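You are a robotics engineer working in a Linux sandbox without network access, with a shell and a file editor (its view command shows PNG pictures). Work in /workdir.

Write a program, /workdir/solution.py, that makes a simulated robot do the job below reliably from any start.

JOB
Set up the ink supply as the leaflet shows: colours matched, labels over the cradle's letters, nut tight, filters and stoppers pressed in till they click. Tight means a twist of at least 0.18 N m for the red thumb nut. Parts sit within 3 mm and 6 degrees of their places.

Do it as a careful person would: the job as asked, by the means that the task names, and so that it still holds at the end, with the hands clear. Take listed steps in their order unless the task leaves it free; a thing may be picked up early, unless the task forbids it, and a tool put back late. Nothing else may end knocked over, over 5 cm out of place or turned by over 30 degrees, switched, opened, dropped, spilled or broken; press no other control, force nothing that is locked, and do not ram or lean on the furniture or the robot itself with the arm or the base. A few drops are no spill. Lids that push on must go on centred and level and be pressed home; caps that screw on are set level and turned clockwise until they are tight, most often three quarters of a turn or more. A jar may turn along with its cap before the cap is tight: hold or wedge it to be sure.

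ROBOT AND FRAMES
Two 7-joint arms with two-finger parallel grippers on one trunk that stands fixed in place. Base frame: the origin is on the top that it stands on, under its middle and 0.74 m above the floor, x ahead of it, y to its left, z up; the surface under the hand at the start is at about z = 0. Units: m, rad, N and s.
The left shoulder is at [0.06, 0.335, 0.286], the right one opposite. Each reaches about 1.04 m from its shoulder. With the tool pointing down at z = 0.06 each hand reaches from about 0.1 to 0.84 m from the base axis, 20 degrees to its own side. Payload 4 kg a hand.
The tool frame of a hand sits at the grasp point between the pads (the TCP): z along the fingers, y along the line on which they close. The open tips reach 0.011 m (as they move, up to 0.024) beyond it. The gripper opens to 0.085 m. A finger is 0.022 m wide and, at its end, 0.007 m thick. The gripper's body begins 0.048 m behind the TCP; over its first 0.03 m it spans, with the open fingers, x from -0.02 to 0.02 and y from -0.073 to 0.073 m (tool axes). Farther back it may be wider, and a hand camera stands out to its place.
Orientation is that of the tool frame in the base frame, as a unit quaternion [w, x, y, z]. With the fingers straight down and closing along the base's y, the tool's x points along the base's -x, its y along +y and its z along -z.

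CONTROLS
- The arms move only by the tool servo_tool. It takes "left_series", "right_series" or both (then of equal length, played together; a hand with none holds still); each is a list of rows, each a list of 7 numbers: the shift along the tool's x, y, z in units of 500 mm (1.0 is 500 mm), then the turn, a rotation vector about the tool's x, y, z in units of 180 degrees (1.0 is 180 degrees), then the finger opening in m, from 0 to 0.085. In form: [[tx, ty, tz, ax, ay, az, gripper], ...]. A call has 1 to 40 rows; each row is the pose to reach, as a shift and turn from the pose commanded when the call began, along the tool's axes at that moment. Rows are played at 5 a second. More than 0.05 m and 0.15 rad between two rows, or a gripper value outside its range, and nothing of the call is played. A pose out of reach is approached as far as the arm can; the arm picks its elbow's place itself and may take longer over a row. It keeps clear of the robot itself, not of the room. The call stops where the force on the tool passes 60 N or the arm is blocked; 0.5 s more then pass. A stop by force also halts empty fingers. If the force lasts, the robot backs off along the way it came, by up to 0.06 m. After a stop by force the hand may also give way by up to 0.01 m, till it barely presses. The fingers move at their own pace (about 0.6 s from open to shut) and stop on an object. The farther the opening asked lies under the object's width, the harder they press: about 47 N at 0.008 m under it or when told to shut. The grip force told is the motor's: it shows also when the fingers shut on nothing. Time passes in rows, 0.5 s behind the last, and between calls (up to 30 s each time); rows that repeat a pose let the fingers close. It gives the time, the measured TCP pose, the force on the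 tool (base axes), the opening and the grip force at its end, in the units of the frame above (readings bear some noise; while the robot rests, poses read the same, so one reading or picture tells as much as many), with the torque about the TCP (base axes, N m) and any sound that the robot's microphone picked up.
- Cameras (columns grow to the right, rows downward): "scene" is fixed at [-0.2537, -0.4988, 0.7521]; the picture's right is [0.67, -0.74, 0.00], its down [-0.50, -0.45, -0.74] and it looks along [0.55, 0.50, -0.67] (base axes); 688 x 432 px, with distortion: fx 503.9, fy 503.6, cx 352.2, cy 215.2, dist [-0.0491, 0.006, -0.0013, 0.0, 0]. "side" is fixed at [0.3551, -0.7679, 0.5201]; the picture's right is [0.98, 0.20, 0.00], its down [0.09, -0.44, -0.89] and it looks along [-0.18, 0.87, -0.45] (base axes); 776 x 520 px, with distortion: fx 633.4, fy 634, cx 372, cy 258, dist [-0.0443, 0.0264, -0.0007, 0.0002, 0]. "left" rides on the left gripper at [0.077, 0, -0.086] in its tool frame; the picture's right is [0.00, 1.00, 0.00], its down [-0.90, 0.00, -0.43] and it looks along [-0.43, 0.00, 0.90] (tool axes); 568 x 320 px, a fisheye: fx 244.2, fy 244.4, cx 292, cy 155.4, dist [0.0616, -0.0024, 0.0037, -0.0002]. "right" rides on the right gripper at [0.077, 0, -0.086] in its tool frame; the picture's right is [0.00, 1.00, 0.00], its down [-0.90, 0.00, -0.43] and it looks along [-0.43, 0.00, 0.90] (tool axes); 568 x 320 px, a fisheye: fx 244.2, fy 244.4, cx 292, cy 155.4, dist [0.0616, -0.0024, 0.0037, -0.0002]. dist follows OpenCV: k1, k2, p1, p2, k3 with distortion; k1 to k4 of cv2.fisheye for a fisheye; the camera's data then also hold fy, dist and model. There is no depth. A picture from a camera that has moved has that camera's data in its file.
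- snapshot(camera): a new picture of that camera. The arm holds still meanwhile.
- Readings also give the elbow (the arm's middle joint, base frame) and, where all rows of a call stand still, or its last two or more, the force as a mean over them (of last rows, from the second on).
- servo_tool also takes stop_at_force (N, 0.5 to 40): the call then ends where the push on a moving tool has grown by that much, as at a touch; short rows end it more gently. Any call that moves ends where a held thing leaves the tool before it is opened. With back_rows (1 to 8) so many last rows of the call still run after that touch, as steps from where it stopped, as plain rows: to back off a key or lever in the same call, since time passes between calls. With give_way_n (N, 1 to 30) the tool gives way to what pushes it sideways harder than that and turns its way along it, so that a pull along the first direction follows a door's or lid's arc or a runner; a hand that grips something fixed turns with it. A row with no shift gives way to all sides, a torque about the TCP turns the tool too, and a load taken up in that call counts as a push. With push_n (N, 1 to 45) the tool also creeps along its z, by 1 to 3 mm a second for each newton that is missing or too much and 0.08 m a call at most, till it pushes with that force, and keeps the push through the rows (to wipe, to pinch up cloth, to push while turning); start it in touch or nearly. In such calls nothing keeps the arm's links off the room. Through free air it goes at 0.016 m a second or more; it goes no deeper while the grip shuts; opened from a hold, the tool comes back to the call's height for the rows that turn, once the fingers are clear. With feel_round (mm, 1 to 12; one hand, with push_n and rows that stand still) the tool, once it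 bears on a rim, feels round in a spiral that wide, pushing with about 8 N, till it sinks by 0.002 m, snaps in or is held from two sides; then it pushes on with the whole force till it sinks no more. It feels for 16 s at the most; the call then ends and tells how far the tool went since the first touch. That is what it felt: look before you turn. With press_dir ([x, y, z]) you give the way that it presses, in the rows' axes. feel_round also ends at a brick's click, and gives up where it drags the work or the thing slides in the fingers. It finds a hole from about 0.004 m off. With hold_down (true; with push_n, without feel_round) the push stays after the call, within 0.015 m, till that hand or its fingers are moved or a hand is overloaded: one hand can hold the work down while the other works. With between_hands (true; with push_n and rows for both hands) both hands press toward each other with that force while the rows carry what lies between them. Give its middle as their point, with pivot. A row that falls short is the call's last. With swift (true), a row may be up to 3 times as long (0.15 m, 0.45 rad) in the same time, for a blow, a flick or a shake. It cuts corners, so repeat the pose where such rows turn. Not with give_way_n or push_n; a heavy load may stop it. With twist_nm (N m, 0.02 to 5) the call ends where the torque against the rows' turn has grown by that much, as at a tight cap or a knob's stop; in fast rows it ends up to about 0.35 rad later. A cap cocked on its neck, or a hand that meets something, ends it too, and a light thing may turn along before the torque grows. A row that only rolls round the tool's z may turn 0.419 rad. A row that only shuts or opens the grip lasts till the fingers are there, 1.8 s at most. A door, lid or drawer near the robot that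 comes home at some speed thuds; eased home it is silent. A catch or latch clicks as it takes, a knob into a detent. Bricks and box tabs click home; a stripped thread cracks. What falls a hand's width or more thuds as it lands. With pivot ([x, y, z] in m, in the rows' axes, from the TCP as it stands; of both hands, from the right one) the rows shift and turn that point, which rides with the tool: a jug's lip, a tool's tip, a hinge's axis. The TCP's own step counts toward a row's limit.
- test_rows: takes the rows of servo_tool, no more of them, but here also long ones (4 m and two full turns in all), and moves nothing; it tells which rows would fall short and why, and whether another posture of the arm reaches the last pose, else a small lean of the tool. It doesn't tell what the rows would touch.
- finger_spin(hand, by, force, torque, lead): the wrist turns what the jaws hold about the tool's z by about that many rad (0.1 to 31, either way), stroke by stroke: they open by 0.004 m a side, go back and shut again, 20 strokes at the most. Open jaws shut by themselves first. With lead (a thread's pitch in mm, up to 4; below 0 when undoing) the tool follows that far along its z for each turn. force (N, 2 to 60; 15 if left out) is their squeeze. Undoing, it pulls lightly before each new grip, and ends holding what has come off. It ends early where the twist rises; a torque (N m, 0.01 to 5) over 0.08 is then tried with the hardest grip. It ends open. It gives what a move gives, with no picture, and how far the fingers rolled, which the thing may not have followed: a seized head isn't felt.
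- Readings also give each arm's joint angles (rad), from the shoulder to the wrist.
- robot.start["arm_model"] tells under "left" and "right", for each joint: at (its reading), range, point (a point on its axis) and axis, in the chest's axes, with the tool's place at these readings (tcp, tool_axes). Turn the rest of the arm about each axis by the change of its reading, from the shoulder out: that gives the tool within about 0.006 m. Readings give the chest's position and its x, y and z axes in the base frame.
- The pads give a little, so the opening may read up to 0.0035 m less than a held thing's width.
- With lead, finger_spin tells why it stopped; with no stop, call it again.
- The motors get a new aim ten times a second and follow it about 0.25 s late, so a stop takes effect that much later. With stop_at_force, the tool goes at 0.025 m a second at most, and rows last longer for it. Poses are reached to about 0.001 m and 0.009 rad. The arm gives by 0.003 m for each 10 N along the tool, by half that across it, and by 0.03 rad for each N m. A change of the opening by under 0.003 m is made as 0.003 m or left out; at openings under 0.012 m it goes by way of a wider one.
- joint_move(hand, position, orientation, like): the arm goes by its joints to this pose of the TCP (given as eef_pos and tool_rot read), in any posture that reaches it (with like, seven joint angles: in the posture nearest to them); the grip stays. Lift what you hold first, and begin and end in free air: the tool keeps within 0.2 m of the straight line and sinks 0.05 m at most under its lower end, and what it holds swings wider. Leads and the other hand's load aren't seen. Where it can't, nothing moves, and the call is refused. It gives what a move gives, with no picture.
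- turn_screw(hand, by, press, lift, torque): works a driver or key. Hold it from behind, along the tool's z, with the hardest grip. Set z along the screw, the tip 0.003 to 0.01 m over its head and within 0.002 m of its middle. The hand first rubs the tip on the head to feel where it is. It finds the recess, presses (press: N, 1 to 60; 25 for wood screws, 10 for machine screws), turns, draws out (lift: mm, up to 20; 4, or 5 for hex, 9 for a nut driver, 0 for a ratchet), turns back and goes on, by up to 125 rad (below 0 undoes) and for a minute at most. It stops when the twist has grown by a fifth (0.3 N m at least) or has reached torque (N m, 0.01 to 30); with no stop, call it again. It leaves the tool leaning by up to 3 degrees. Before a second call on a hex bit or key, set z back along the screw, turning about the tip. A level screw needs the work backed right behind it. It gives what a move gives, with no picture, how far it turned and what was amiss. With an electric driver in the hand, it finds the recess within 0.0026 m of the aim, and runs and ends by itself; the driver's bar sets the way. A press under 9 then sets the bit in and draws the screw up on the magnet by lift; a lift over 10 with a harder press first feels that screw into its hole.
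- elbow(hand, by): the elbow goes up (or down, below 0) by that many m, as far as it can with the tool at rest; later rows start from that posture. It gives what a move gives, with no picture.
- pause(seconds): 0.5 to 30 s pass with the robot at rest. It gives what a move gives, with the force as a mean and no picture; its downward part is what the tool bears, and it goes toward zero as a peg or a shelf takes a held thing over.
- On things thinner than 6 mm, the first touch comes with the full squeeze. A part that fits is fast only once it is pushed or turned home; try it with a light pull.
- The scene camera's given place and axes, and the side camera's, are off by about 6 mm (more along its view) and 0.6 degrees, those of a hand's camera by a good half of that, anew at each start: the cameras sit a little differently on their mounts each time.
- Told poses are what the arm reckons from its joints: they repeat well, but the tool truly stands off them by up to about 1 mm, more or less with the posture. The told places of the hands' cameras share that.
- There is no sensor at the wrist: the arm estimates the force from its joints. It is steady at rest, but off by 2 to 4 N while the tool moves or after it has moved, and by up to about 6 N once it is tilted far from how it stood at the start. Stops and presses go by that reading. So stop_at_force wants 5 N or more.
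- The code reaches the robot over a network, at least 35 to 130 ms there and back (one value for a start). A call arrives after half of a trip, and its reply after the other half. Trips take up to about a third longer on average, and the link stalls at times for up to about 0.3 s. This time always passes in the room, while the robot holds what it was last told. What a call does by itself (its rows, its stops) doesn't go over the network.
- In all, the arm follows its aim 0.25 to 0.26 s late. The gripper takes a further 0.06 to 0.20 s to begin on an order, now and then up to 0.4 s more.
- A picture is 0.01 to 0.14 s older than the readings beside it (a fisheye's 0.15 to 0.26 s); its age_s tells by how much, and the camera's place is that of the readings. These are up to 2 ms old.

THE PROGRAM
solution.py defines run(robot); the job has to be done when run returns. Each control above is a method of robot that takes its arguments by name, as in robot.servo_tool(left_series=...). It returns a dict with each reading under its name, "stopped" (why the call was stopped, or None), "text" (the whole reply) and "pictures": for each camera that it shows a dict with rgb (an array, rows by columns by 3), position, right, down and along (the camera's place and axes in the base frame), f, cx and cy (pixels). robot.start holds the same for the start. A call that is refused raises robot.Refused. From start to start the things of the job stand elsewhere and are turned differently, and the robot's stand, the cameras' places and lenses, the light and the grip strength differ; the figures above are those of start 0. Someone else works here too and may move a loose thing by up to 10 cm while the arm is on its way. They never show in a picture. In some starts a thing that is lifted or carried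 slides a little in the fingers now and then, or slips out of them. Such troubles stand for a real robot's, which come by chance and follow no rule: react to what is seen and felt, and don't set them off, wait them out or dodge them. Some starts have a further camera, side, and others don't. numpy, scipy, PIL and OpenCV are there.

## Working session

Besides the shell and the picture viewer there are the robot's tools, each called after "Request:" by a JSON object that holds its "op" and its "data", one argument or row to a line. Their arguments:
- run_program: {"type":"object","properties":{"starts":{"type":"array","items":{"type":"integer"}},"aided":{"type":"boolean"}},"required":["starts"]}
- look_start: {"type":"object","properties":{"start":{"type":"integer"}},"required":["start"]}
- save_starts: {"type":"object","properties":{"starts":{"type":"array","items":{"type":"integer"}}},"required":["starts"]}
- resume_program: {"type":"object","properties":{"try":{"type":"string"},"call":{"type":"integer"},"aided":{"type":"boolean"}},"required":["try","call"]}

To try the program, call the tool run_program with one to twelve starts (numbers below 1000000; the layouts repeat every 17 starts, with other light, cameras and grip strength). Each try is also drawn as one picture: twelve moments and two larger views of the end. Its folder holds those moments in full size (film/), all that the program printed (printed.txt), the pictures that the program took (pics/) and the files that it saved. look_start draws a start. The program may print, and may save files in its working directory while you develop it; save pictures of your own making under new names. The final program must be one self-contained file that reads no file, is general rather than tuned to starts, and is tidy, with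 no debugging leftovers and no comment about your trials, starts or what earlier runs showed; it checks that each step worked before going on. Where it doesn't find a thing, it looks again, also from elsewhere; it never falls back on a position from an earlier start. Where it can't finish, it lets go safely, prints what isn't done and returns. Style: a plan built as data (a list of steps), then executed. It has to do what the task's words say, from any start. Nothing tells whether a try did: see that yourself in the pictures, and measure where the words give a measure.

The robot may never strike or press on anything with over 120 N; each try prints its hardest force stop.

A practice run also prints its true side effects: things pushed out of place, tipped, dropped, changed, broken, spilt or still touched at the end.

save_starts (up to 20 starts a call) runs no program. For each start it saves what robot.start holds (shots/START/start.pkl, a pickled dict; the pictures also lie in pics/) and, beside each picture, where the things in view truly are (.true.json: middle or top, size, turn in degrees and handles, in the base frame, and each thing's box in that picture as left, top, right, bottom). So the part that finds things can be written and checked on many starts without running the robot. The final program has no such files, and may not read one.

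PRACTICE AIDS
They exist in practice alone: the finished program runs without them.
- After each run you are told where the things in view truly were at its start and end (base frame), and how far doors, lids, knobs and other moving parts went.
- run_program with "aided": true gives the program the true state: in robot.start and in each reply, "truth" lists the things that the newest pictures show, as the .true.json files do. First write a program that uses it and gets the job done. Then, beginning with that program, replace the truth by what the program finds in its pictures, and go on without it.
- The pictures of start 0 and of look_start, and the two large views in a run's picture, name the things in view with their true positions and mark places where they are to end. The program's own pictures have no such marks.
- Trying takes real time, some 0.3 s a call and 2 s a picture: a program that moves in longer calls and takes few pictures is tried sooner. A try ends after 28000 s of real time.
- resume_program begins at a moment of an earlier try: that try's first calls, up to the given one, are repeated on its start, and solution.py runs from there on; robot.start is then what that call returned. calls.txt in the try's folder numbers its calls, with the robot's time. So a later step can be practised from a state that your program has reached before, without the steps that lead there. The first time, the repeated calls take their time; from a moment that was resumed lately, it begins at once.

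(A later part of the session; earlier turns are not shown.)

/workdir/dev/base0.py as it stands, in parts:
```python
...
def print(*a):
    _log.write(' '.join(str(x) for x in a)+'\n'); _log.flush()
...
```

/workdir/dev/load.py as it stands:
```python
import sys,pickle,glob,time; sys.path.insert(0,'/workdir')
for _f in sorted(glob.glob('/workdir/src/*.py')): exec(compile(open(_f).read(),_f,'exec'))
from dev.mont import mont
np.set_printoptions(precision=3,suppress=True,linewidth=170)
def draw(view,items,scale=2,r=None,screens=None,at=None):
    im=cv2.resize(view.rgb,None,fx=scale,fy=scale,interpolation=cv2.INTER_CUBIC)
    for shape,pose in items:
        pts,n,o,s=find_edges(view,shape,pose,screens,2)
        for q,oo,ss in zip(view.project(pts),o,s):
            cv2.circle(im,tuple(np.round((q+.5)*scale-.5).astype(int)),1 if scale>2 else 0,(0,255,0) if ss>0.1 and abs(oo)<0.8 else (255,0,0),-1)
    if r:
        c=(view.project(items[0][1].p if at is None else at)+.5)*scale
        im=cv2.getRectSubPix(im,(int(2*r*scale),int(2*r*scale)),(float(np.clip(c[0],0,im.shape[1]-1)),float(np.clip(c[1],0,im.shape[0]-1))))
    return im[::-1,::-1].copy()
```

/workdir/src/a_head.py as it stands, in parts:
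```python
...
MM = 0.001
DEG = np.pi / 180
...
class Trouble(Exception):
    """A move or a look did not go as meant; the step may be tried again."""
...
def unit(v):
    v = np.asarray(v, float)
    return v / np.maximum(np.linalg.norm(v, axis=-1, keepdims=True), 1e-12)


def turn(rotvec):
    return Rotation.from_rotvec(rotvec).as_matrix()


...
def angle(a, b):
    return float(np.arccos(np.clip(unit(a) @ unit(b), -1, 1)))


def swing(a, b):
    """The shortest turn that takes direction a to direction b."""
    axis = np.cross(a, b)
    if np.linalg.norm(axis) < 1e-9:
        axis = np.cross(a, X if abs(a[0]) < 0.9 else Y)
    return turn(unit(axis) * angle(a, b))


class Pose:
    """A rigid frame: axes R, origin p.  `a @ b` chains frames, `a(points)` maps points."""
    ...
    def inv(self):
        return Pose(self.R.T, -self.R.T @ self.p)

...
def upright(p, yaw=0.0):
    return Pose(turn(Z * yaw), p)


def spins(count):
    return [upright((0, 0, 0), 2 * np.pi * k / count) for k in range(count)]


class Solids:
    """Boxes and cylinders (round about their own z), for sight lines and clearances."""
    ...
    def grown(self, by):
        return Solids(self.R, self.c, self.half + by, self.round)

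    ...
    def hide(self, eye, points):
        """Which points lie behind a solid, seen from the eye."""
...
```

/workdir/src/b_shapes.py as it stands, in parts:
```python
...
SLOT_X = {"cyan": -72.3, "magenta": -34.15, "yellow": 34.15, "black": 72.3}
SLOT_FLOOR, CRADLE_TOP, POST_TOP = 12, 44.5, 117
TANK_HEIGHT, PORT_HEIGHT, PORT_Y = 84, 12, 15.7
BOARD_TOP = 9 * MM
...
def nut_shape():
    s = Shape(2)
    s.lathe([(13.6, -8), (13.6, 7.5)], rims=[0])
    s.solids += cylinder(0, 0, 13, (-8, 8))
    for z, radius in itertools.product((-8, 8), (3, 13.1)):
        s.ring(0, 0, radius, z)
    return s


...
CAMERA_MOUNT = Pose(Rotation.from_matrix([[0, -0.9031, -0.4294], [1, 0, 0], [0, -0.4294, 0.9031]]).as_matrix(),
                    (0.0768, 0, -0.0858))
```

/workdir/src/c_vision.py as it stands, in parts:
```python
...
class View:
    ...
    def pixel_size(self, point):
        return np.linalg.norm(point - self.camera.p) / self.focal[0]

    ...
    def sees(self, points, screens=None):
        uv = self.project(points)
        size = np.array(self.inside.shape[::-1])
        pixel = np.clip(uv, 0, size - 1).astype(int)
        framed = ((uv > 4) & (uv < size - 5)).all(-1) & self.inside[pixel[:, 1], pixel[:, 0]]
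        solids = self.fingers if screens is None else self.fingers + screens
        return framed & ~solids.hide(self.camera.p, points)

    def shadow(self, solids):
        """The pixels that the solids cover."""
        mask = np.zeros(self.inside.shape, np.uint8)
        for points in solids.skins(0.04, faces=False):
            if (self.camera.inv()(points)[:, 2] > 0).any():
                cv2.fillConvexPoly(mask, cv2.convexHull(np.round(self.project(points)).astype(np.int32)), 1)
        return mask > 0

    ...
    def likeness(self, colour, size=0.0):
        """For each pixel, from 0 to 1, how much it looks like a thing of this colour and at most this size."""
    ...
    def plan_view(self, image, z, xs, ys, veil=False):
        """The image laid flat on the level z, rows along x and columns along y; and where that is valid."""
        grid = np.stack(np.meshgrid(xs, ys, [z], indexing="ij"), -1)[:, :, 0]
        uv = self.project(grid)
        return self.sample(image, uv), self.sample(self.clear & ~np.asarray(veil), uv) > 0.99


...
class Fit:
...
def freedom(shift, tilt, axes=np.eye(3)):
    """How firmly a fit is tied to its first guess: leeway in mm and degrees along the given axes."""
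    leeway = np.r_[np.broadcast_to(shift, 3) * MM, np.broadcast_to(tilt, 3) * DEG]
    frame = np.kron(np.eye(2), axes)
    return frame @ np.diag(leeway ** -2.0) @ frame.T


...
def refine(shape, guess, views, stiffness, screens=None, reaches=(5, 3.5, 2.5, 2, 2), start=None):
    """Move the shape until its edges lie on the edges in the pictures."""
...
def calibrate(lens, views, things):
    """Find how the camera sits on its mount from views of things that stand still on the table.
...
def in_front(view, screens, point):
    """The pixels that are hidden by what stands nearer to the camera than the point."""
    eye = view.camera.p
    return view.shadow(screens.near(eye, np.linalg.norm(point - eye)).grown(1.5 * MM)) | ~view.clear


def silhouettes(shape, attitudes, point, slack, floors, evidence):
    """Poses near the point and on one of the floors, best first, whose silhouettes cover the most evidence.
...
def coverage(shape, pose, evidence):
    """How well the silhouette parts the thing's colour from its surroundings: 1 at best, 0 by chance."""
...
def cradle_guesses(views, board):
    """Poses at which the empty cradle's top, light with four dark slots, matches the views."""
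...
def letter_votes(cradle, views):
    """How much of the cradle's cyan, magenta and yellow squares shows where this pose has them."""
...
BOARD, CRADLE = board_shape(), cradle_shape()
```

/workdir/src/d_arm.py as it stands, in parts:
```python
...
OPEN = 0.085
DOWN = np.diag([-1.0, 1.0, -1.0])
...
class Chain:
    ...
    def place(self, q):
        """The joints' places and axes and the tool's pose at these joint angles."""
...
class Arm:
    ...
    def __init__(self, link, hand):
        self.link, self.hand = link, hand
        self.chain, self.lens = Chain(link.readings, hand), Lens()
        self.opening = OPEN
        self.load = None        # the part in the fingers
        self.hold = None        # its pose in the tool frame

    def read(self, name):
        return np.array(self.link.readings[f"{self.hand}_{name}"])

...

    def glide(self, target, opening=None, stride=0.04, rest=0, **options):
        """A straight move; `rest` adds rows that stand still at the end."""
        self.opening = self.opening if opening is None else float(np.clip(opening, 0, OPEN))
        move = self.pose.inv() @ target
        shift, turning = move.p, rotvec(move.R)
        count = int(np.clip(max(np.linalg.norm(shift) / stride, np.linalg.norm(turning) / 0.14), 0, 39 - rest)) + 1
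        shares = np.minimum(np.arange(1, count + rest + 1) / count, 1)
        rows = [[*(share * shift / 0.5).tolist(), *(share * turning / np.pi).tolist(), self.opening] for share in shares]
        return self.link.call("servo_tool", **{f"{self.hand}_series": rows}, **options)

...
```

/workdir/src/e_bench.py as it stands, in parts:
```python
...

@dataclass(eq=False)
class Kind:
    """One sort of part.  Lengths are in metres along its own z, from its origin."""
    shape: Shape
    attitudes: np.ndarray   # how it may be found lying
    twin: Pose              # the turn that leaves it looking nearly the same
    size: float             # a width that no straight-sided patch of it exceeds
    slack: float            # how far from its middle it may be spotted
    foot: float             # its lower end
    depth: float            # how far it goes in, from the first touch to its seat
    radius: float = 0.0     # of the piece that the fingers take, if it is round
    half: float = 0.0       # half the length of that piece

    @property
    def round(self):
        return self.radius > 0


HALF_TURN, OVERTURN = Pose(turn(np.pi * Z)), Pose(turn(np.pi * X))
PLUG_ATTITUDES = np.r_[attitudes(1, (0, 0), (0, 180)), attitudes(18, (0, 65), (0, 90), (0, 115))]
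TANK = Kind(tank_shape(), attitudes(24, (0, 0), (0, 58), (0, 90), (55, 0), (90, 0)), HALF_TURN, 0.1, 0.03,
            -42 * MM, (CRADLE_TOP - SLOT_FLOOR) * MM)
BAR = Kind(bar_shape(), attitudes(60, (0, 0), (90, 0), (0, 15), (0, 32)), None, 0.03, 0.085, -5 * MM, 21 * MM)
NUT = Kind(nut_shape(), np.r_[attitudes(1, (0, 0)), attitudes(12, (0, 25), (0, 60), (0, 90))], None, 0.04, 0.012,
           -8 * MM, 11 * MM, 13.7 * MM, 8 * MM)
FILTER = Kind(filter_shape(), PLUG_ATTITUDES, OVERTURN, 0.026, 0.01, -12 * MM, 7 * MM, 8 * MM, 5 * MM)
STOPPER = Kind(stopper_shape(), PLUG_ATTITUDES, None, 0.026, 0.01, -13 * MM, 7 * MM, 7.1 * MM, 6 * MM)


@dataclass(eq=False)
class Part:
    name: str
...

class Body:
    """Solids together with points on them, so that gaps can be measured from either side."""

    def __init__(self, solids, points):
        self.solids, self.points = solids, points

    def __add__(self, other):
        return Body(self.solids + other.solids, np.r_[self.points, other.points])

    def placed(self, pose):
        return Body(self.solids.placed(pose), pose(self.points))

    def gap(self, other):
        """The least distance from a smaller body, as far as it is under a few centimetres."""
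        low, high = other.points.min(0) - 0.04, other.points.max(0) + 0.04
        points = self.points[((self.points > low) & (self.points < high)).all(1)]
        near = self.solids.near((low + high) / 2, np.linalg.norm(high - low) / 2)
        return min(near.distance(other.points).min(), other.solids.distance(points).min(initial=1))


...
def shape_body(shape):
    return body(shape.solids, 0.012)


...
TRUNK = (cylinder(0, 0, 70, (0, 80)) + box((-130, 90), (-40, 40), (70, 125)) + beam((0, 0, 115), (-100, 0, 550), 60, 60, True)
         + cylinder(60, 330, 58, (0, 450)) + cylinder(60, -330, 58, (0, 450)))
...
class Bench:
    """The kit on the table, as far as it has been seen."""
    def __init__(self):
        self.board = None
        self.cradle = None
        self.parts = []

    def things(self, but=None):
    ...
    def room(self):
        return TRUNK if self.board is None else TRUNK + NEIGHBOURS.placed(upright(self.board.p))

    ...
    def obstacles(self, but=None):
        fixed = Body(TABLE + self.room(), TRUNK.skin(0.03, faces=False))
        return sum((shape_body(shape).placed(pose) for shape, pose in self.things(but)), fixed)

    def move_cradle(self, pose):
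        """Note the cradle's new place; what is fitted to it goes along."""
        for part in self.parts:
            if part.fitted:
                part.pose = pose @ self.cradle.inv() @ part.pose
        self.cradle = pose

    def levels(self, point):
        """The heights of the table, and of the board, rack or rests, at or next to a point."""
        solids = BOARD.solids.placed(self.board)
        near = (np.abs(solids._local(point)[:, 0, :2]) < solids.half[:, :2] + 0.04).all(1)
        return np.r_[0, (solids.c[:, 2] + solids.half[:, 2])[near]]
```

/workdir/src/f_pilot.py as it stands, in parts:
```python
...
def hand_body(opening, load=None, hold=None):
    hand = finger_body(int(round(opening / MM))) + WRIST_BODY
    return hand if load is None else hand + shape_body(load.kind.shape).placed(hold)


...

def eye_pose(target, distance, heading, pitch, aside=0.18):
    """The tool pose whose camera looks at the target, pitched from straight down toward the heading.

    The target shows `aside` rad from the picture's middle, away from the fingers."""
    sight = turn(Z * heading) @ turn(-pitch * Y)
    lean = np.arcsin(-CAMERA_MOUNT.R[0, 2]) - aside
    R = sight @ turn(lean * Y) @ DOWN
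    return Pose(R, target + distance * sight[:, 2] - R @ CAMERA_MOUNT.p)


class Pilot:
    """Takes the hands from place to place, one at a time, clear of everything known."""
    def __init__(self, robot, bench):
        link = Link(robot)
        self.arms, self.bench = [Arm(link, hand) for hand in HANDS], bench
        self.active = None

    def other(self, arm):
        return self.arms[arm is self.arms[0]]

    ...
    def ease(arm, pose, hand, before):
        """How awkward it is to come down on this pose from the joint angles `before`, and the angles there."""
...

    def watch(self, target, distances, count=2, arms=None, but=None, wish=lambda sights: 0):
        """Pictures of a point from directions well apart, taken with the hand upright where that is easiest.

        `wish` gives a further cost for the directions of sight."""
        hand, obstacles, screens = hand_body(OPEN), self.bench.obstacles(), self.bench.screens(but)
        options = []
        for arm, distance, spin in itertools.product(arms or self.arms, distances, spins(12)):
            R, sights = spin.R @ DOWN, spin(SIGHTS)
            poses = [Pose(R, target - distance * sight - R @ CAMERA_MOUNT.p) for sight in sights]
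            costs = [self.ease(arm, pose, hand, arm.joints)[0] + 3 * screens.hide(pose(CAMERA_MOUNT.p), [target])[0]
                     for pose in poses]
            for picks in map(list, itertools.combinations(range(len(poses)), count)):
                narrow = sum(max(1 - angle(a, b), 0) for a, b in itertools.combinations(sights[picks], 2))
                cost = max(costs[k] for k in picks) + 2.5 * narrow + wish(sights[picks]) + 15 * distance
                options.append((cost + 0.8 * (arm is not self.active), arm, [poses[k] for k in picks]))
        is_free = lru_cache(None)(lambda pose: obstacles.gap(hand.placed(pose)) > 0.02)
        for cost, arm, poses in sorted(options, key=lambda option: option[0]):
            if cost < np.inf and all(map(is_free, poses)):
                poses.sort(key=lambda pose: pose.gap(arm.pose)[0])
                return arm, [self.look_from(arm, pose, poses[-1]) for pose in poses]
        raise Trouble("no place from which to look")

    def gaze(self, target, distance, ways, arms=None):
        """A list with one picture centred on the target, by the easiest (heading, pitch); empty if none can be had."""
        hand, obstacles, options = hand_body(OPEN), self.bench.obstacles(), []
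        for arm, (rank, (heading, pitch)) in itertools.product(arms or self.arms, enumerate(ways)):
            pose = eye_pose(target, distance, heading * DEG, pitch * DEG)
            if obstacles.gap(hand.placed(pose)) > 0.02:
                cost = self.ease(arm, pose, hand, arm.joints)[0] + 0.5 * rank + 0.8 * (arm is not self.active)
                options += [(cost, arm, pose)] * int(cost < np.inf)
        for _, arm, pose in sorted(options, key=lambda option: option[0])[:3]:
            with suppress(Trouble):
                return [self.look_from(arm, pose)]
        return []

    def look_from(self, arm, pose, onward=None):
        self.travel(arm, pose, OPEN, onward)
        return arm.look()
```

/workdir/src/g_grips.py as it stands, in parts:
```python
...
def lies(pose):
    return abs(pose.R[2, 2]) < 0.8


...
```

View /workdir/tmp/a.png

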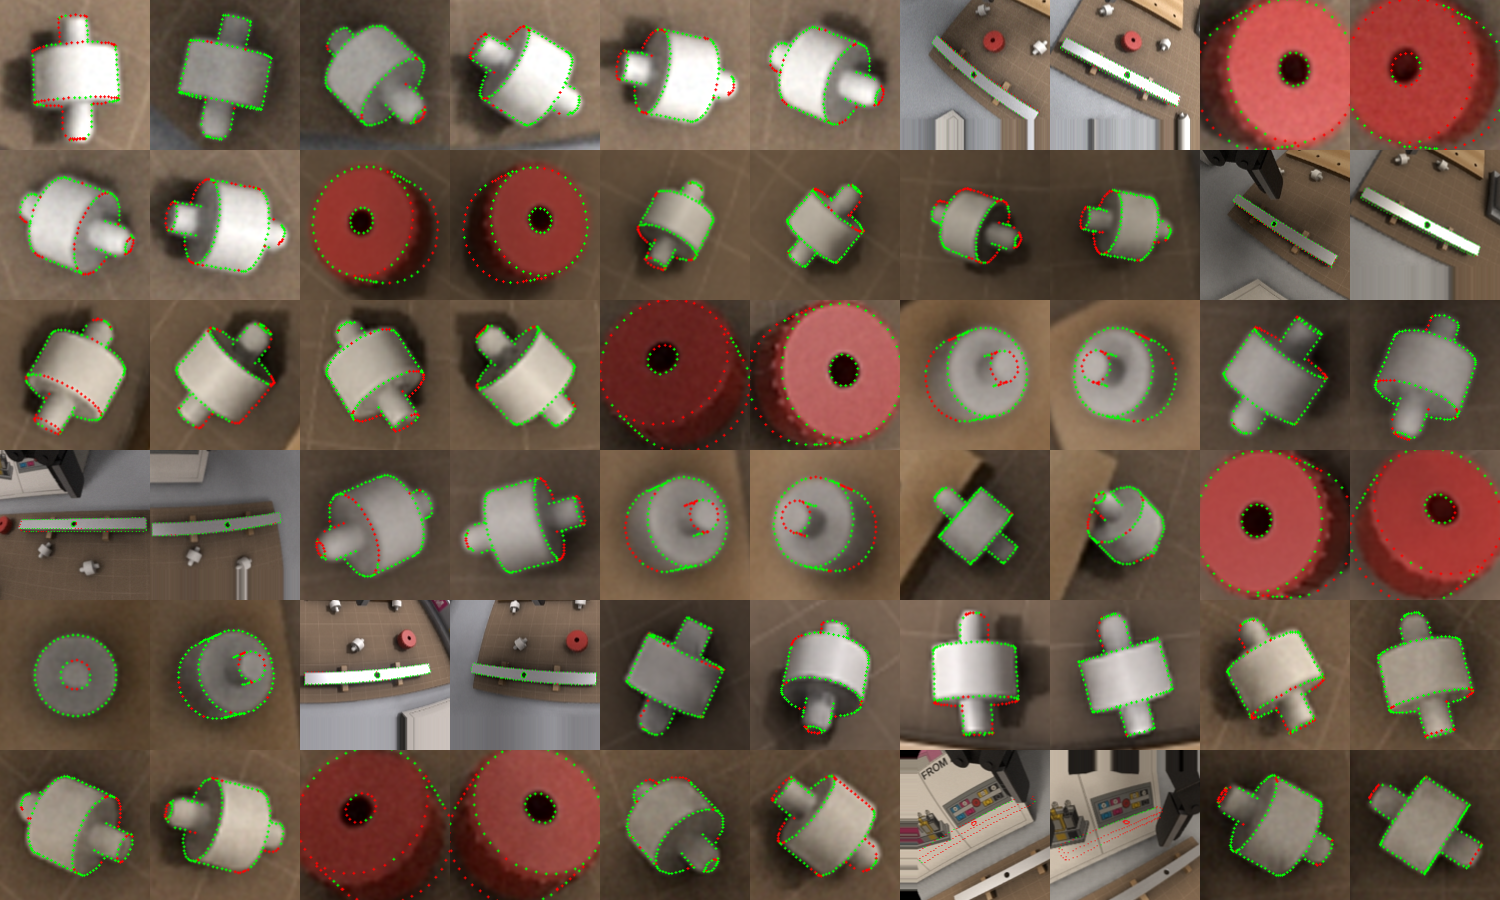

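```bash
cd /workdir && python3 - <<'E'
p='src/b_shapes.py'; s=open(p).read()
s=s.replace("itertools.product((-8, 8), (3, 13.1))","itertools.product((-8, 8), (3, 12.9))")
open(p,'w').write(s)

p='src/e_bench.py'; s=open(p).read()
a=s.index('@dataclass(eq=False)\nclass Part'); b=s.index('class Body')
s=s[:a]+'''@dataclass(eq=False)
class Part:
    name: str
    kind: Kind
    colour: str
    seat: Pose              # where it belongs, in the frame of its base
    base: "Part" = None     # the tank that it goes into; None stands for the cradle
    pose: Pose = None       # where it was last seen; None while it is lost or carried
    fitted: bool = False

    @property
    def middle(self):
        points = shape_body(self.kind.shape).points
        return self.pose((points.max(0) + points.min(0)) / 2)


def kit():
    """The parts in the order of the leaflet."""
    def at(x, y, z):
        return upright(np.array([x, y, z]) * MM)

    top = SLOT_FLOOR + TANK_HEIGHT
    tanks = [Part(f"{colour} tank", TANK, colour, at(SLOT_X[colour], 0, top - 42))
             for colour in ("black", "cyan", "yellow", "magenta")]
    clamp = [Part("clamp bar", BAR, "white", at(0, 0, top + 5)), Part("thumb nut", NUT, "red", at(0, 0, top + 18))]
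    filters = [Part(f"filter of the {tank.name}", FILTER, "white", at(0, PORT_Y, 59), tank) for tank in tanks]
    stoppers = [Part(f"{tank.colour} stopper", STOPPER, tank.colour, at(0, -PORT_Y, 60), tank) for tank in tanks]
    return tanks + clamp + filters + stoppers


'''+s[b:]
s=s.replace("        self.parts = []\n","        self.parts = kit()\n")
s=s.replace('''    def move_cradle(self''','''    def place_of(self, part):
        """Where the part belongs now."""
        return (self.cradle if part.base is None else part.base.pose) @ part.seat

    def move_cradle(self''')
open(p,'w').write(s)

p='src/d_arm.py'; s=open(p).read()
s=s.replace('''        self.hold = None        # its pose in the tool frame
''','''        self.hold = None        # its pose in the tool frame
        self.span = 0.0         # its width between the pads
''')
s=s.replace('''    def glide(self''','''    @property
    def holds(self):
        """Whether the fingers stand as they would round their load."""
        return self.load is not None and self.span - 0.0055 < self.width < self.span + 0.003

    @property
    def load_pose(self):
        return self.pose @ self.hold

    def glide(self''')
open(p,'w').write(s)

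p='src/f_pilot.py'; s=open(p).read()
s=s.replace('''        self.active = None
''','''        self.crew = list(self.arms)     # the arms that can reach the work
        self.active = None
''')
s=s.replace("itertools.product(arms or self.arms,","itertools.product(arms or self.crew,")
s=s.replace("def gaze(self, target, distance, ways, arms=None):","def gaze(self, target, distance, ways, arms=None, aside=0.18):")
s=s.replace('''            pose = eye_pose(target, distance, heading * DEG, pitch * DEG)
            if obstacles.gap(hand.placed(pose)) > 0.02:''','''            pose = eye_pose(target, distance, heading * DEG, pitch * DEG, aside)
            if obstacles.gap(hand.placed(pose)) > 0.012 and not screens.hide(pose(CAMERA_MOUNT.p), [target])[0]:''')
s=s.replace('''        hand, obstacles, options = hand_body(OPEN), self.bench.obstacles(), []
''','''        hand, obstacles, screens, options = hand_body(OPEN), self.bench.obstacles(), screens or Solids(), []
''').replace("arms=None, aside=0.18):\n        \"\"\"A list","arms=None, aside=0.18, screens=None):\n        \"\"\"A list")
s=s.replace("def eye_pose(target, distance, heading, pitch, aside=0.18):","def eye_pose(target, distance, heading, pitch, aside):")
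open(p,'w').write(s)
E
cat > src/h_finder.py <<'E'


# ---------------------------------------------------------------- finding things

SEEN = 0.22     # the least score of a fit that counts
ANY_WAY = [(0, 0), (180, 0), (30, 15), (-30, 15), (90, 10), (-90, 10)]
# Distance and (heading, pitch) choices of the pictures that tell how a camera sits on its mount.
LENS_VIEWS = [(0.33, ANY_WAY), (0.2, [(0, 15), (-25, 25)]), (0.2, [(90, 25), (-90, 25), (60, 30), (-60, 30)]),
              (0.2, [(180, 15), (150, 10), (-150, 10)])]
# Rounds of searching: the camera's height, and the spots that it looks at, from the board's middle.
ROUNDS = [(0.3, [(0.01, 0.33), (-0.04, 0.17), (0.03, 0), (0.03, -0.17), (0.01, -0.34), (-0.11, -0.33), (-0.11, -0.16)]),
          (0.29, [(x, s * y) for x, s in ((0.1, 1), (-0.12, -1)) for y in (-0.4, -0.2, 0, 0.15, 0.3)]),
          (0.38, [(x, s * y) for x, s in ((-0.25, 1), (0, -1), (0.18, 1)) for y in (-0.6, -0.3, 0, 0.3, 0.5)])]


class Finder:
    """Keeps the bench up to date from pictures."""

    def __init__(self, pilot, bench):
        self.pilot, self.bench = pilot, bench
        self.mirages = []       # places where a part seemed to be and was not

    def survey(self):
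        """Find the board and the cradle, learn how the cameras sit, and find the parts."""
        bench, pilot = self.bench, self.pilot
        self.find_board()
        views = self.sweep(*ROUNDS[0])
        self.find_cradle(views)
        for arm in (pilot.active, pilot.other(pilot.active)):
            views += self.tune_lens(arm)
        self.read_letters(views)
        self.search(bench.parts, [view for view in views if any(view.lens is arm.lens for arm in pilot.crew)])

    def find_board(self):
        views = []
        for x, y in ((0.33, 0.15), (0.33, -0.3), (0.4, -0.05), (0.3, -0.6), (0.3, 0.5)):
            views += self.pilot.gaze(np.array([x, y, 0]), 0.52, ANY_WAY)
            fit = find_board(views) if len(views) > 1 else None
            if fit:
                self.bench.board = fit.pose
                return
        raise Trouble("the kit board is not to be seen")

    def sweep(self, height, spots):
        return [view for x, y in spots for view in self.pilot.gaze(self.bench.board.p + (x, y, 0), height, ANY_WAY)]

    def tune_lens(self, arm):
        """Calibrate this arm's camera on the cradle; an arm that cannot get there is left out of the work."""
        bench, middle = self.bench, self.bench.cradle((0, 0, 0.04))
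        views = [view for distance, ways in LENS_VIEWS for view in self.pilot.gaze(middle, distance, ways, [arm])]
        if len(views) < 3:
            self.pilot.crew = [other for other in self.pilot.crew if other is not arm]
            return []
        things = [(CRADLE, bench.cradle, bench.screens(cradle=False)), (BOARD, bench.board, bench.screens())]
        bench.cradle, bench.board = (upright((*pose.p[:2], z), pose.yaw)
                                     for pose, z in zip(calibrate(arm.lens, views, things), (BOARD_TOP, 0)))
        return views

    def fit_cradle(self, guess, views):
        """The fit of the cradle from this guess, with the fitted parts taken along as screens."""
        shift = guess @ (self.bench.cradle or guess).inv()
        screens = sum((part.kind.shape.solids.placed(shift @ part.pose) for part in self.bench.parts if part.fitted), TRUNK)
        nearest = sorted(views, key=lambda view: view.pixel_size(guess.p))[:4]
        fit = refine(CRADLE, guess, nearest, freedom((8, 8, 0.3), (0.03, 0.03, 5)), screens, (6, 4, 3, 2, 2))
        return Fit(upright((*fit.pose.p[:2], BOARD_TOP), fit.pose.yaw), fit.support, fit.count)

    def find_cradle(self, views):
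        """Find the cradle by its slots or by a tank in it; its letters face the way they did, if that is known."""
        bench = self.bench
        guesses = cradle_guesses(views, bench.board)
        if bench.cradle:
            guesses = [bench.cradle] + [g if g.R[:, 0] @ bench.cradle.R[:, 0] > 0 else g @ HALF_TURN for g in guesses]
        for tank in [part for part in bench.parts if part.fitted and part.kind is TANK and part.colour != "black"][:2]:
            for point, yaw in itertools.product(self.candidates(tank, views, [0.09], TRUNK)[:1], np.arange(-42, 43, 6)):
                guesses.append(upright((*point[:2], tank.pose.p[2]), bench.cradle.yaw + yaw * DEG) @ tank.seat.inv())
        best = max((self.fit_cradle(guess, views) for guess in guesses), key=lambda fit: fit.support)
        if best.support < 0.15:
            raise Trouble("the cradle is not to be seen")
        bench.move_cradle(best.pose)

    def read_letters(self, views):
        """Settle which long side of the cradle bears the coloured letters."""
        cradle, views = self.bench.cradle, list(views)
        for side in (90, -90, 60, -120, None):
            votes = letter_votes(cradle, views) - letter_votes(cradle @ HALF_TURN, views)
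            if abs(votes) > 0.6:
                self.bench.cradle = cradle if votes > 0 else cradle @ HALF_TURN
                return
            if side:
                ways = [(cradle.yaw / DEG + side + aside, pitch) for aside in (0, 30, -30) for pitch in (35, 22)]
                views += self.pilot.gaze(cradle((0, 0, 0.03)), 0.33, ways)
        raise Trouble("the cradle's letters are not to be seen")

    def search(self, wanted, views=None):
        """Look over the table, farther afield each round, till the wanted parts are found; check the rest as well."""
        bench, seen = self.bench, []
        for number, (height, spots) in enumerate(ROUNDS):
            seen += views if views and not number else self.sweep(height, spots)
            self.find_cradle(seen)
            for part in bench.parts:
                if part.pose and not part.fitted and 0 < self.confirm(part, seen, part.pose).support < 0.6 * SEEN:
                    part.pose = None
            for part in bench.parts:
                if part.pose is None:
                    self.spot(part, seen, wide=number > 0)
            if all(part.pose for part in wanted):
                return

    def spot(self, part, views, wide):
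        bench = self.bench
        known = bench.screens(part).grown(3 * MM) + (Solids() if wide else bench.room().grown(-0.01))
        heights = (0.025, 0.055, 0.085) if part.kind is TANK else (0.008, 0.017, 0.026, 0.06, 0.112)
        merit = SEEN
        for point in self.candidates(part, views, heights, known)[:10 if wide else 6]:
            fit = self.recognise(part, views, point)
            doubts = sum(other is part.kind and np.linalg.norm(place - fit.pose.p) < 0.015 for other, place in self.mirages)
            if fit.support * 0.7 ** doubts > merit:
                part.pose, merit = fit.pose, fit.support * 0.7 ** doubts
            if merit > 0.42:
                break

    def candidates(self, part, views, heights, known):
        """Points, likeliest first, at which the views agree on a patch of the part's colour outside what is known."""
        kind, board, cell = part.kind, self.bench.board.p, 0.003
        xs, ys = board[0] + np.arange(-0.45, 0.3, cell), board[1] + np.arange(-0.7, 0.6, cell)
        images = [(view, view.likeness(part.colour, kind.size), view.shadow(known)) for view in views]
        astray = np.hypot(np.maximum(np.abs(xs - board[0]) - 0.14, 0)[:, None], np.maximum(np.abs(ys - board[1]) - 0.31, 0))
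        spread, found = (0.011 if kind in (TANK, BAR) else 0.004) / cell, []
        for z in heights:
            flat = [view.plan_view(image, z, xs, ys, hidden) for view, image, hidden in images]
            share = sum(image * valid for image, valid in flat) / (sum(valid for _, valid in flat) + 1.0)
            merit = cv2.GaussianBlur(share ** 2, (0, 0), spread) - 0.7 * cv2.GaussianBlur(share ** 2, (0, 0), 3 * spread)
            for i, j in np.argwhere((merit == cv2.dilate(merit, np.ones((7, 7)))) & (merit > 0.015)):
                point = np.array([xs[i], ys[j], z])
                gap = known.distance([point])[0]
                if gap > -3 * MM and (z < LOW or part.fitted or gap < 0.4 * kind.size + 0.01):
                    found.append((merit[i, j] / (1 + astray[i, j] / 0.05), point))
        points = []
        for _, point in sorted(found, key=lambda item: -item[0]):
            if all(np.linalg.norm(point - other) > kind.slack + 0.01 for other in points):
                points.append(point)
        return points

    def evidence(self, part, views, point):
        """The nearest views that show the point, each with its image of what speaks for the part and against it."""
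        screens = self.bench.screens(part)
        views = [view for view in views if view.sees(point[None], screens)[0]]
        return [(view, (view.likeness(part.colour, part.kind.size) - 0.4) * ~in_front(view, screens, point))
                for view in sorted(views, key=lambda view: view.pixel_size(point))[:5]]

    def scored(self, part, evidence, guess, stiffness):
        """The fit from this guess, scored by its edges and its colour together."""
        shape, views = part.kind.shape, [view for view, _ in evidence]
        fit = refine(shape, guess, views, stiffness, self.bench.screens(part), (4, 3, 2.5, 2, 2))
        return Fit(fit.pose, 1e-3 + fit.support * np.sqrt(max(coverage(shape, fit.pose, evidence), 0)), fit.count)

    def confirm(self, part, views, guess):
        """The fit from a pose at which the part has been seen; its score is zero if no view shows the place."""
        evidence = self.evidence(part, views, guess.p)
        return self.scored(part, evidence, guess, freedom((2, 2, 0.7), (1, 1, 3))) if evidence else Fit(guess, 0.0, 0)

    def rested(self, kind, pose):
        """The pose laid exactly on the surface under it, or None if it is far from standing or lying flat there."""
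        axis = np.argmax(np.abs(pose.R[2]))
        up = pose.R[:, axis] * np.sign(pose.R[2, axis])
        if kind.round and lies(pose):
            up = unit(Z - pose.R[:, 2] * pose.R[2, 2])
        R = swing(up, Z) @ pose.R
        heights = self.bench.levels(pose.p) + kind.height(R)
        z = heights[np.abs(heights - pose.p[2]).argmin()]
        return Pose(R, (*pose.p[:2], z)) if angle(up, Z) < 28 * DEG and abs(z - pose.p[2]) < 6 * MM else None

    def polished(self, part, evidence, guess):
        """The fit from this guess, or the one flat on the surface if that does about as well."""
        fit = self.scored(part, evidence, guess, freedom(4, 8))
        flat = self.rested(part.kind, fit.pose)
        flat = flat and self.scored(part, evidence, flat, freedom((4, 4, 0.2), (0.1, 0.1, 8)))
        return flat if flat and flat.support > 0.85 * fit.support else fit

    def recognise(self, part, views, point):
        """The best fit of the part near the point, however it lies."""
        kind, evidence = part.kind, self.evidence(part, views, point)
        if len(evidence) < 2:
            return Fit(upright(point), 0.0, 0)
        floors = np.r_[self.bench.levels(point), 0.012]
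        if point[2] > LOW:
            floors = point[2] - np.linspace(0.003, 0.5 * kind.size + 0.005, 8)
        guesses = silhouettes(kind.shape, kind.attitudes, point, kind.slack, floors, evidence)
        flat = [guess for guess in guesses if np.abs(guess.R[2]).max() > 0.99]
        fits = [self.scored(part, evidence, guess, freedom(4, 8)) for guess in guesses[:6] + flat[:2] + [part.pose] if guess]
        best = max(fits, key=lambda fit: fit.support)
        return max((self.polished(part, evidence, best.pose @ twin) for twin in (Pose(), kind.twin) if twin),
                   key=lambda fit: fit.support + (0.1 * self.label_votes(part, fit.pose, views) if kind is TANK else 0))

    def label_votes(self, tank, pose, views):
        return label_votes(pose, views, self.bench.screens(tank))

    def close_views(self, part):
        """Pictures of the part from close by; of a tank, such that a narrow side shows."""
        def wish(sights):
            return 4 * max(0.35 - np.abs(sights @ part.pose.R[:, 1]).max(), 0) * (part.kind is TANK)

        return self.pilot.watch(part.middle, (0.15, 0.19, 0.25) if part.kind.round else (0.2, 0.24, 0.3), part, wish)

    def locate(self, part):
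        """Find out exactly how a loose part lies, searching for it if it is not where it was."""
        for _ in range(4):
            if part.pose is None:
                self.search([part])
            if part.pose is None:
                break
            views = self.close_views(part)
            fit = self.recognise(part, views, part.middle)
            if fit.support > SEEN:
                moved = np.linalg.norm(fit.pose.p - part.pose.p) > 0.008
                part.pose = fit.pose
                if not moved:
                    return views + (self.tell_ends(part) if part.kind is FILTER else [])
            else:
                self.mirages.append((part.kind, part.pose.p))
                part.pose = None
        raise Trouble(f"the {part.name} is not to be found")

    def tell_ends(self, part):
        """Settle which end of a lying filter is the longer, chamfered one, from very close and side on."""
        axis, views, votes = part.pose.R[:, 2], [], 0.0
        heading, screens = np.arctan2(axis[1], axis[0]) / DEG, self.bench.screens(part)
        for distance, side in itertools.product((0.065, 0.085, 0.11), (90, -90)) if lies(part.pose) else []:
            ways = [(heading + side + aside, pitch) for pitch in (35, 22, 5) for aside in (0, 20, -20)]
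            for view in self.pilot.gaze(part.pose.p, distance, ways, aside=0.42, screens=screens):
                here, turned = (refine(part.kind.shape, part.pose @ twin, [view], freedom((2, 2, 0.5), (1, 1, 4)), screens,
                                       (7, 4, 3, 2, 2)) for twin in (Pose(), OVERTURN))
                views, votes = views + [view], votes + here.support - turned.support
            if len(views) >= 3 or len(views) and abs(votes) > 0.09:
                break
        if votes < 0:
            part.pose = part.pose @ OVERTURN
        return views

    def in_hand(self, arm, view):
        """See how the load really sits between the pads; it may have slid or turned there."""
        shape, tool = arm.load.kind.shape, view.tool
        stiffness, screens, best = freedom((1.2, 0.5, 1.2), (0.7, 4, 0.7), tool.R), self.bench.screens(), (-np.inf, None)
        for dx, dz, tilt in itertools.product((0, 3, -3), (0, 3, 6, -3), (0, 9, -9)):
            guess = tool @ Pose(turn(Y * tilt * DEG), (dx * MM, 0, dz * MM)) @ arm.hold
            fit = refine(shape, guess, [view], stiffness, screens, (4, 3, 2, 2))
            merit = fit.support * (1 - 0.025 * np.hypot(dx, dz) - 0.005 * abs(tilt))
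            best = max(best, (merit, fit), key=lambda item: item[0])
        arm.hold = tool.inv() @ best[1].pose
        return best[1]
E
python3 - <<'E'
p='/workdir/src/h_finder.py'; s=open(p).read()
s=s.replace("SEEN = 0.22     # the least score of a fit that counts\n","SEEN = 0.22     # the least score of a fit that counts\nLOW = 0.058     # what is spotted higher than this lies on top of something\n")
open(p,'w').write(s)
p='/workdir/src/e_bench.py'; s=open(p).read()
s=s.replace('''        return self.radius > 0
''','''        return self.radius > 0

    def height(self, R):
        """How high its origin is over what it stands or lies flat on; a standing plug has its spigot in a hole."""
        if self.round:
            return self.half if abs(R[2, 2]) > 0.8 else self.radius
        return -(shape_body(self.shape).points @ R[2]).min()
''')
s=s.replace('''        for part in self.parts:
            if part.fitted:
                part.pose = pose @''','''        for part in self.parts:
            if part.fitted:
                part.pose = pose @''')
open(p,'w').write(s)
p='/workdir/src/f_pilot.py'; s=open(p).read()
s=s.replace("def watch(self, target, distances, count=2, arms=None, but=None, wish=lambda sights: 0):","def watch(self, target, distances, but=None, wish=lambda sights: 0):")
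s=s.replace('"""Pictures of a point from directions well apart','"""Two pictures of a point from directions well apart')
s=s.replace("itertools.product(arms or self.crew, distances, spins(12))","itertools.product(self.crew, distances, spins(12))")
s=s.replace('''range(len(poses)), count)):
                narrow = sum(max(1 - angle(a, b), 0) for a, b in itertools.combinations(sights[picks], 2))
''','''range(len(poses)), 2)):
                narrow = max(1 - angle(*sights[picks]), 0)
''')
s=s.replace('''                return arm, [self.look_from(arm, pose, poses[-1]) for pose in poses]
        raise Trouble("no place from which to look")
''','''                return [self.look_from(arm, pose, poses[-1]) for pose in poses]
        views = [view for heading in (0, 90, 180, 270)
                 for view in self.gaze(target, distances[1], [(heading + aside, 25) for aside in (0, 30, -30)])]
        if len(views) < 2:
            raise Trouble("no place from which to look")
        return views
''')
open(p,'w').write(s)
E
sed -n 1,30p dev/t6.py >/dev/null; cat > dev/t16.py <<'E'
# why is the black stopper of layout 9 hard to look at?
exec(open('/workdir/dev/load.py').read())
class R: start=pickle.load(open(f'shots/9/start.pkl','rb'))
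b=Bench(); b.board=upright((.365,-.15,0)); pil=Pilot(R,b); arm=pil.arms[1]
print(arm.chain.lengths,arm.chain.shoulder,arm.chain.limits)
for z in (0.03,0.08,0.15,0.25):
  print(z,[[min(pil.ease(arm,Pose(s.R@DOWN,(0.06+r*np.cos(a),-.335+r*np.sin(a),z)),hand_body(OPEN),arm.joints)[0] for s in spins(6)).__round__(1) for r in (.1,.13,.16,.2,.25)] for a in (-.5,1.2)])
E
python3 dev/t16.py
```

```text
[0.421 0.314 0.31 ] [ 0.06  -0.33   0.286] [[-3.054 -2.199 -3.054  0.035 -3.054 -2.042 -3.054]
 [ 3.054  2.199  3.054  2.531  3.054  2.042  3.054]]
0.03 [[inf, inf, inf, inf, inf], [inf, inf, inf, inf, inf]]
0.08 [[inf, inf, inf, inf, inf], [inf, inf, inf, inf, inf]]
0.15 [[inf, inf, inf, inf, np.float64(1.2)], [inf, inf, inf, inf, np.float64(1.4)]]
0.25 [[np.float64(1.6), np.float64(1.3), np.float64(1.0), np.float64(0.6), np.float64(0.2)], [inf, np.float64(1.3), np.float64(1.0), np.float64(0.6), np.float64(0.3)]]
```

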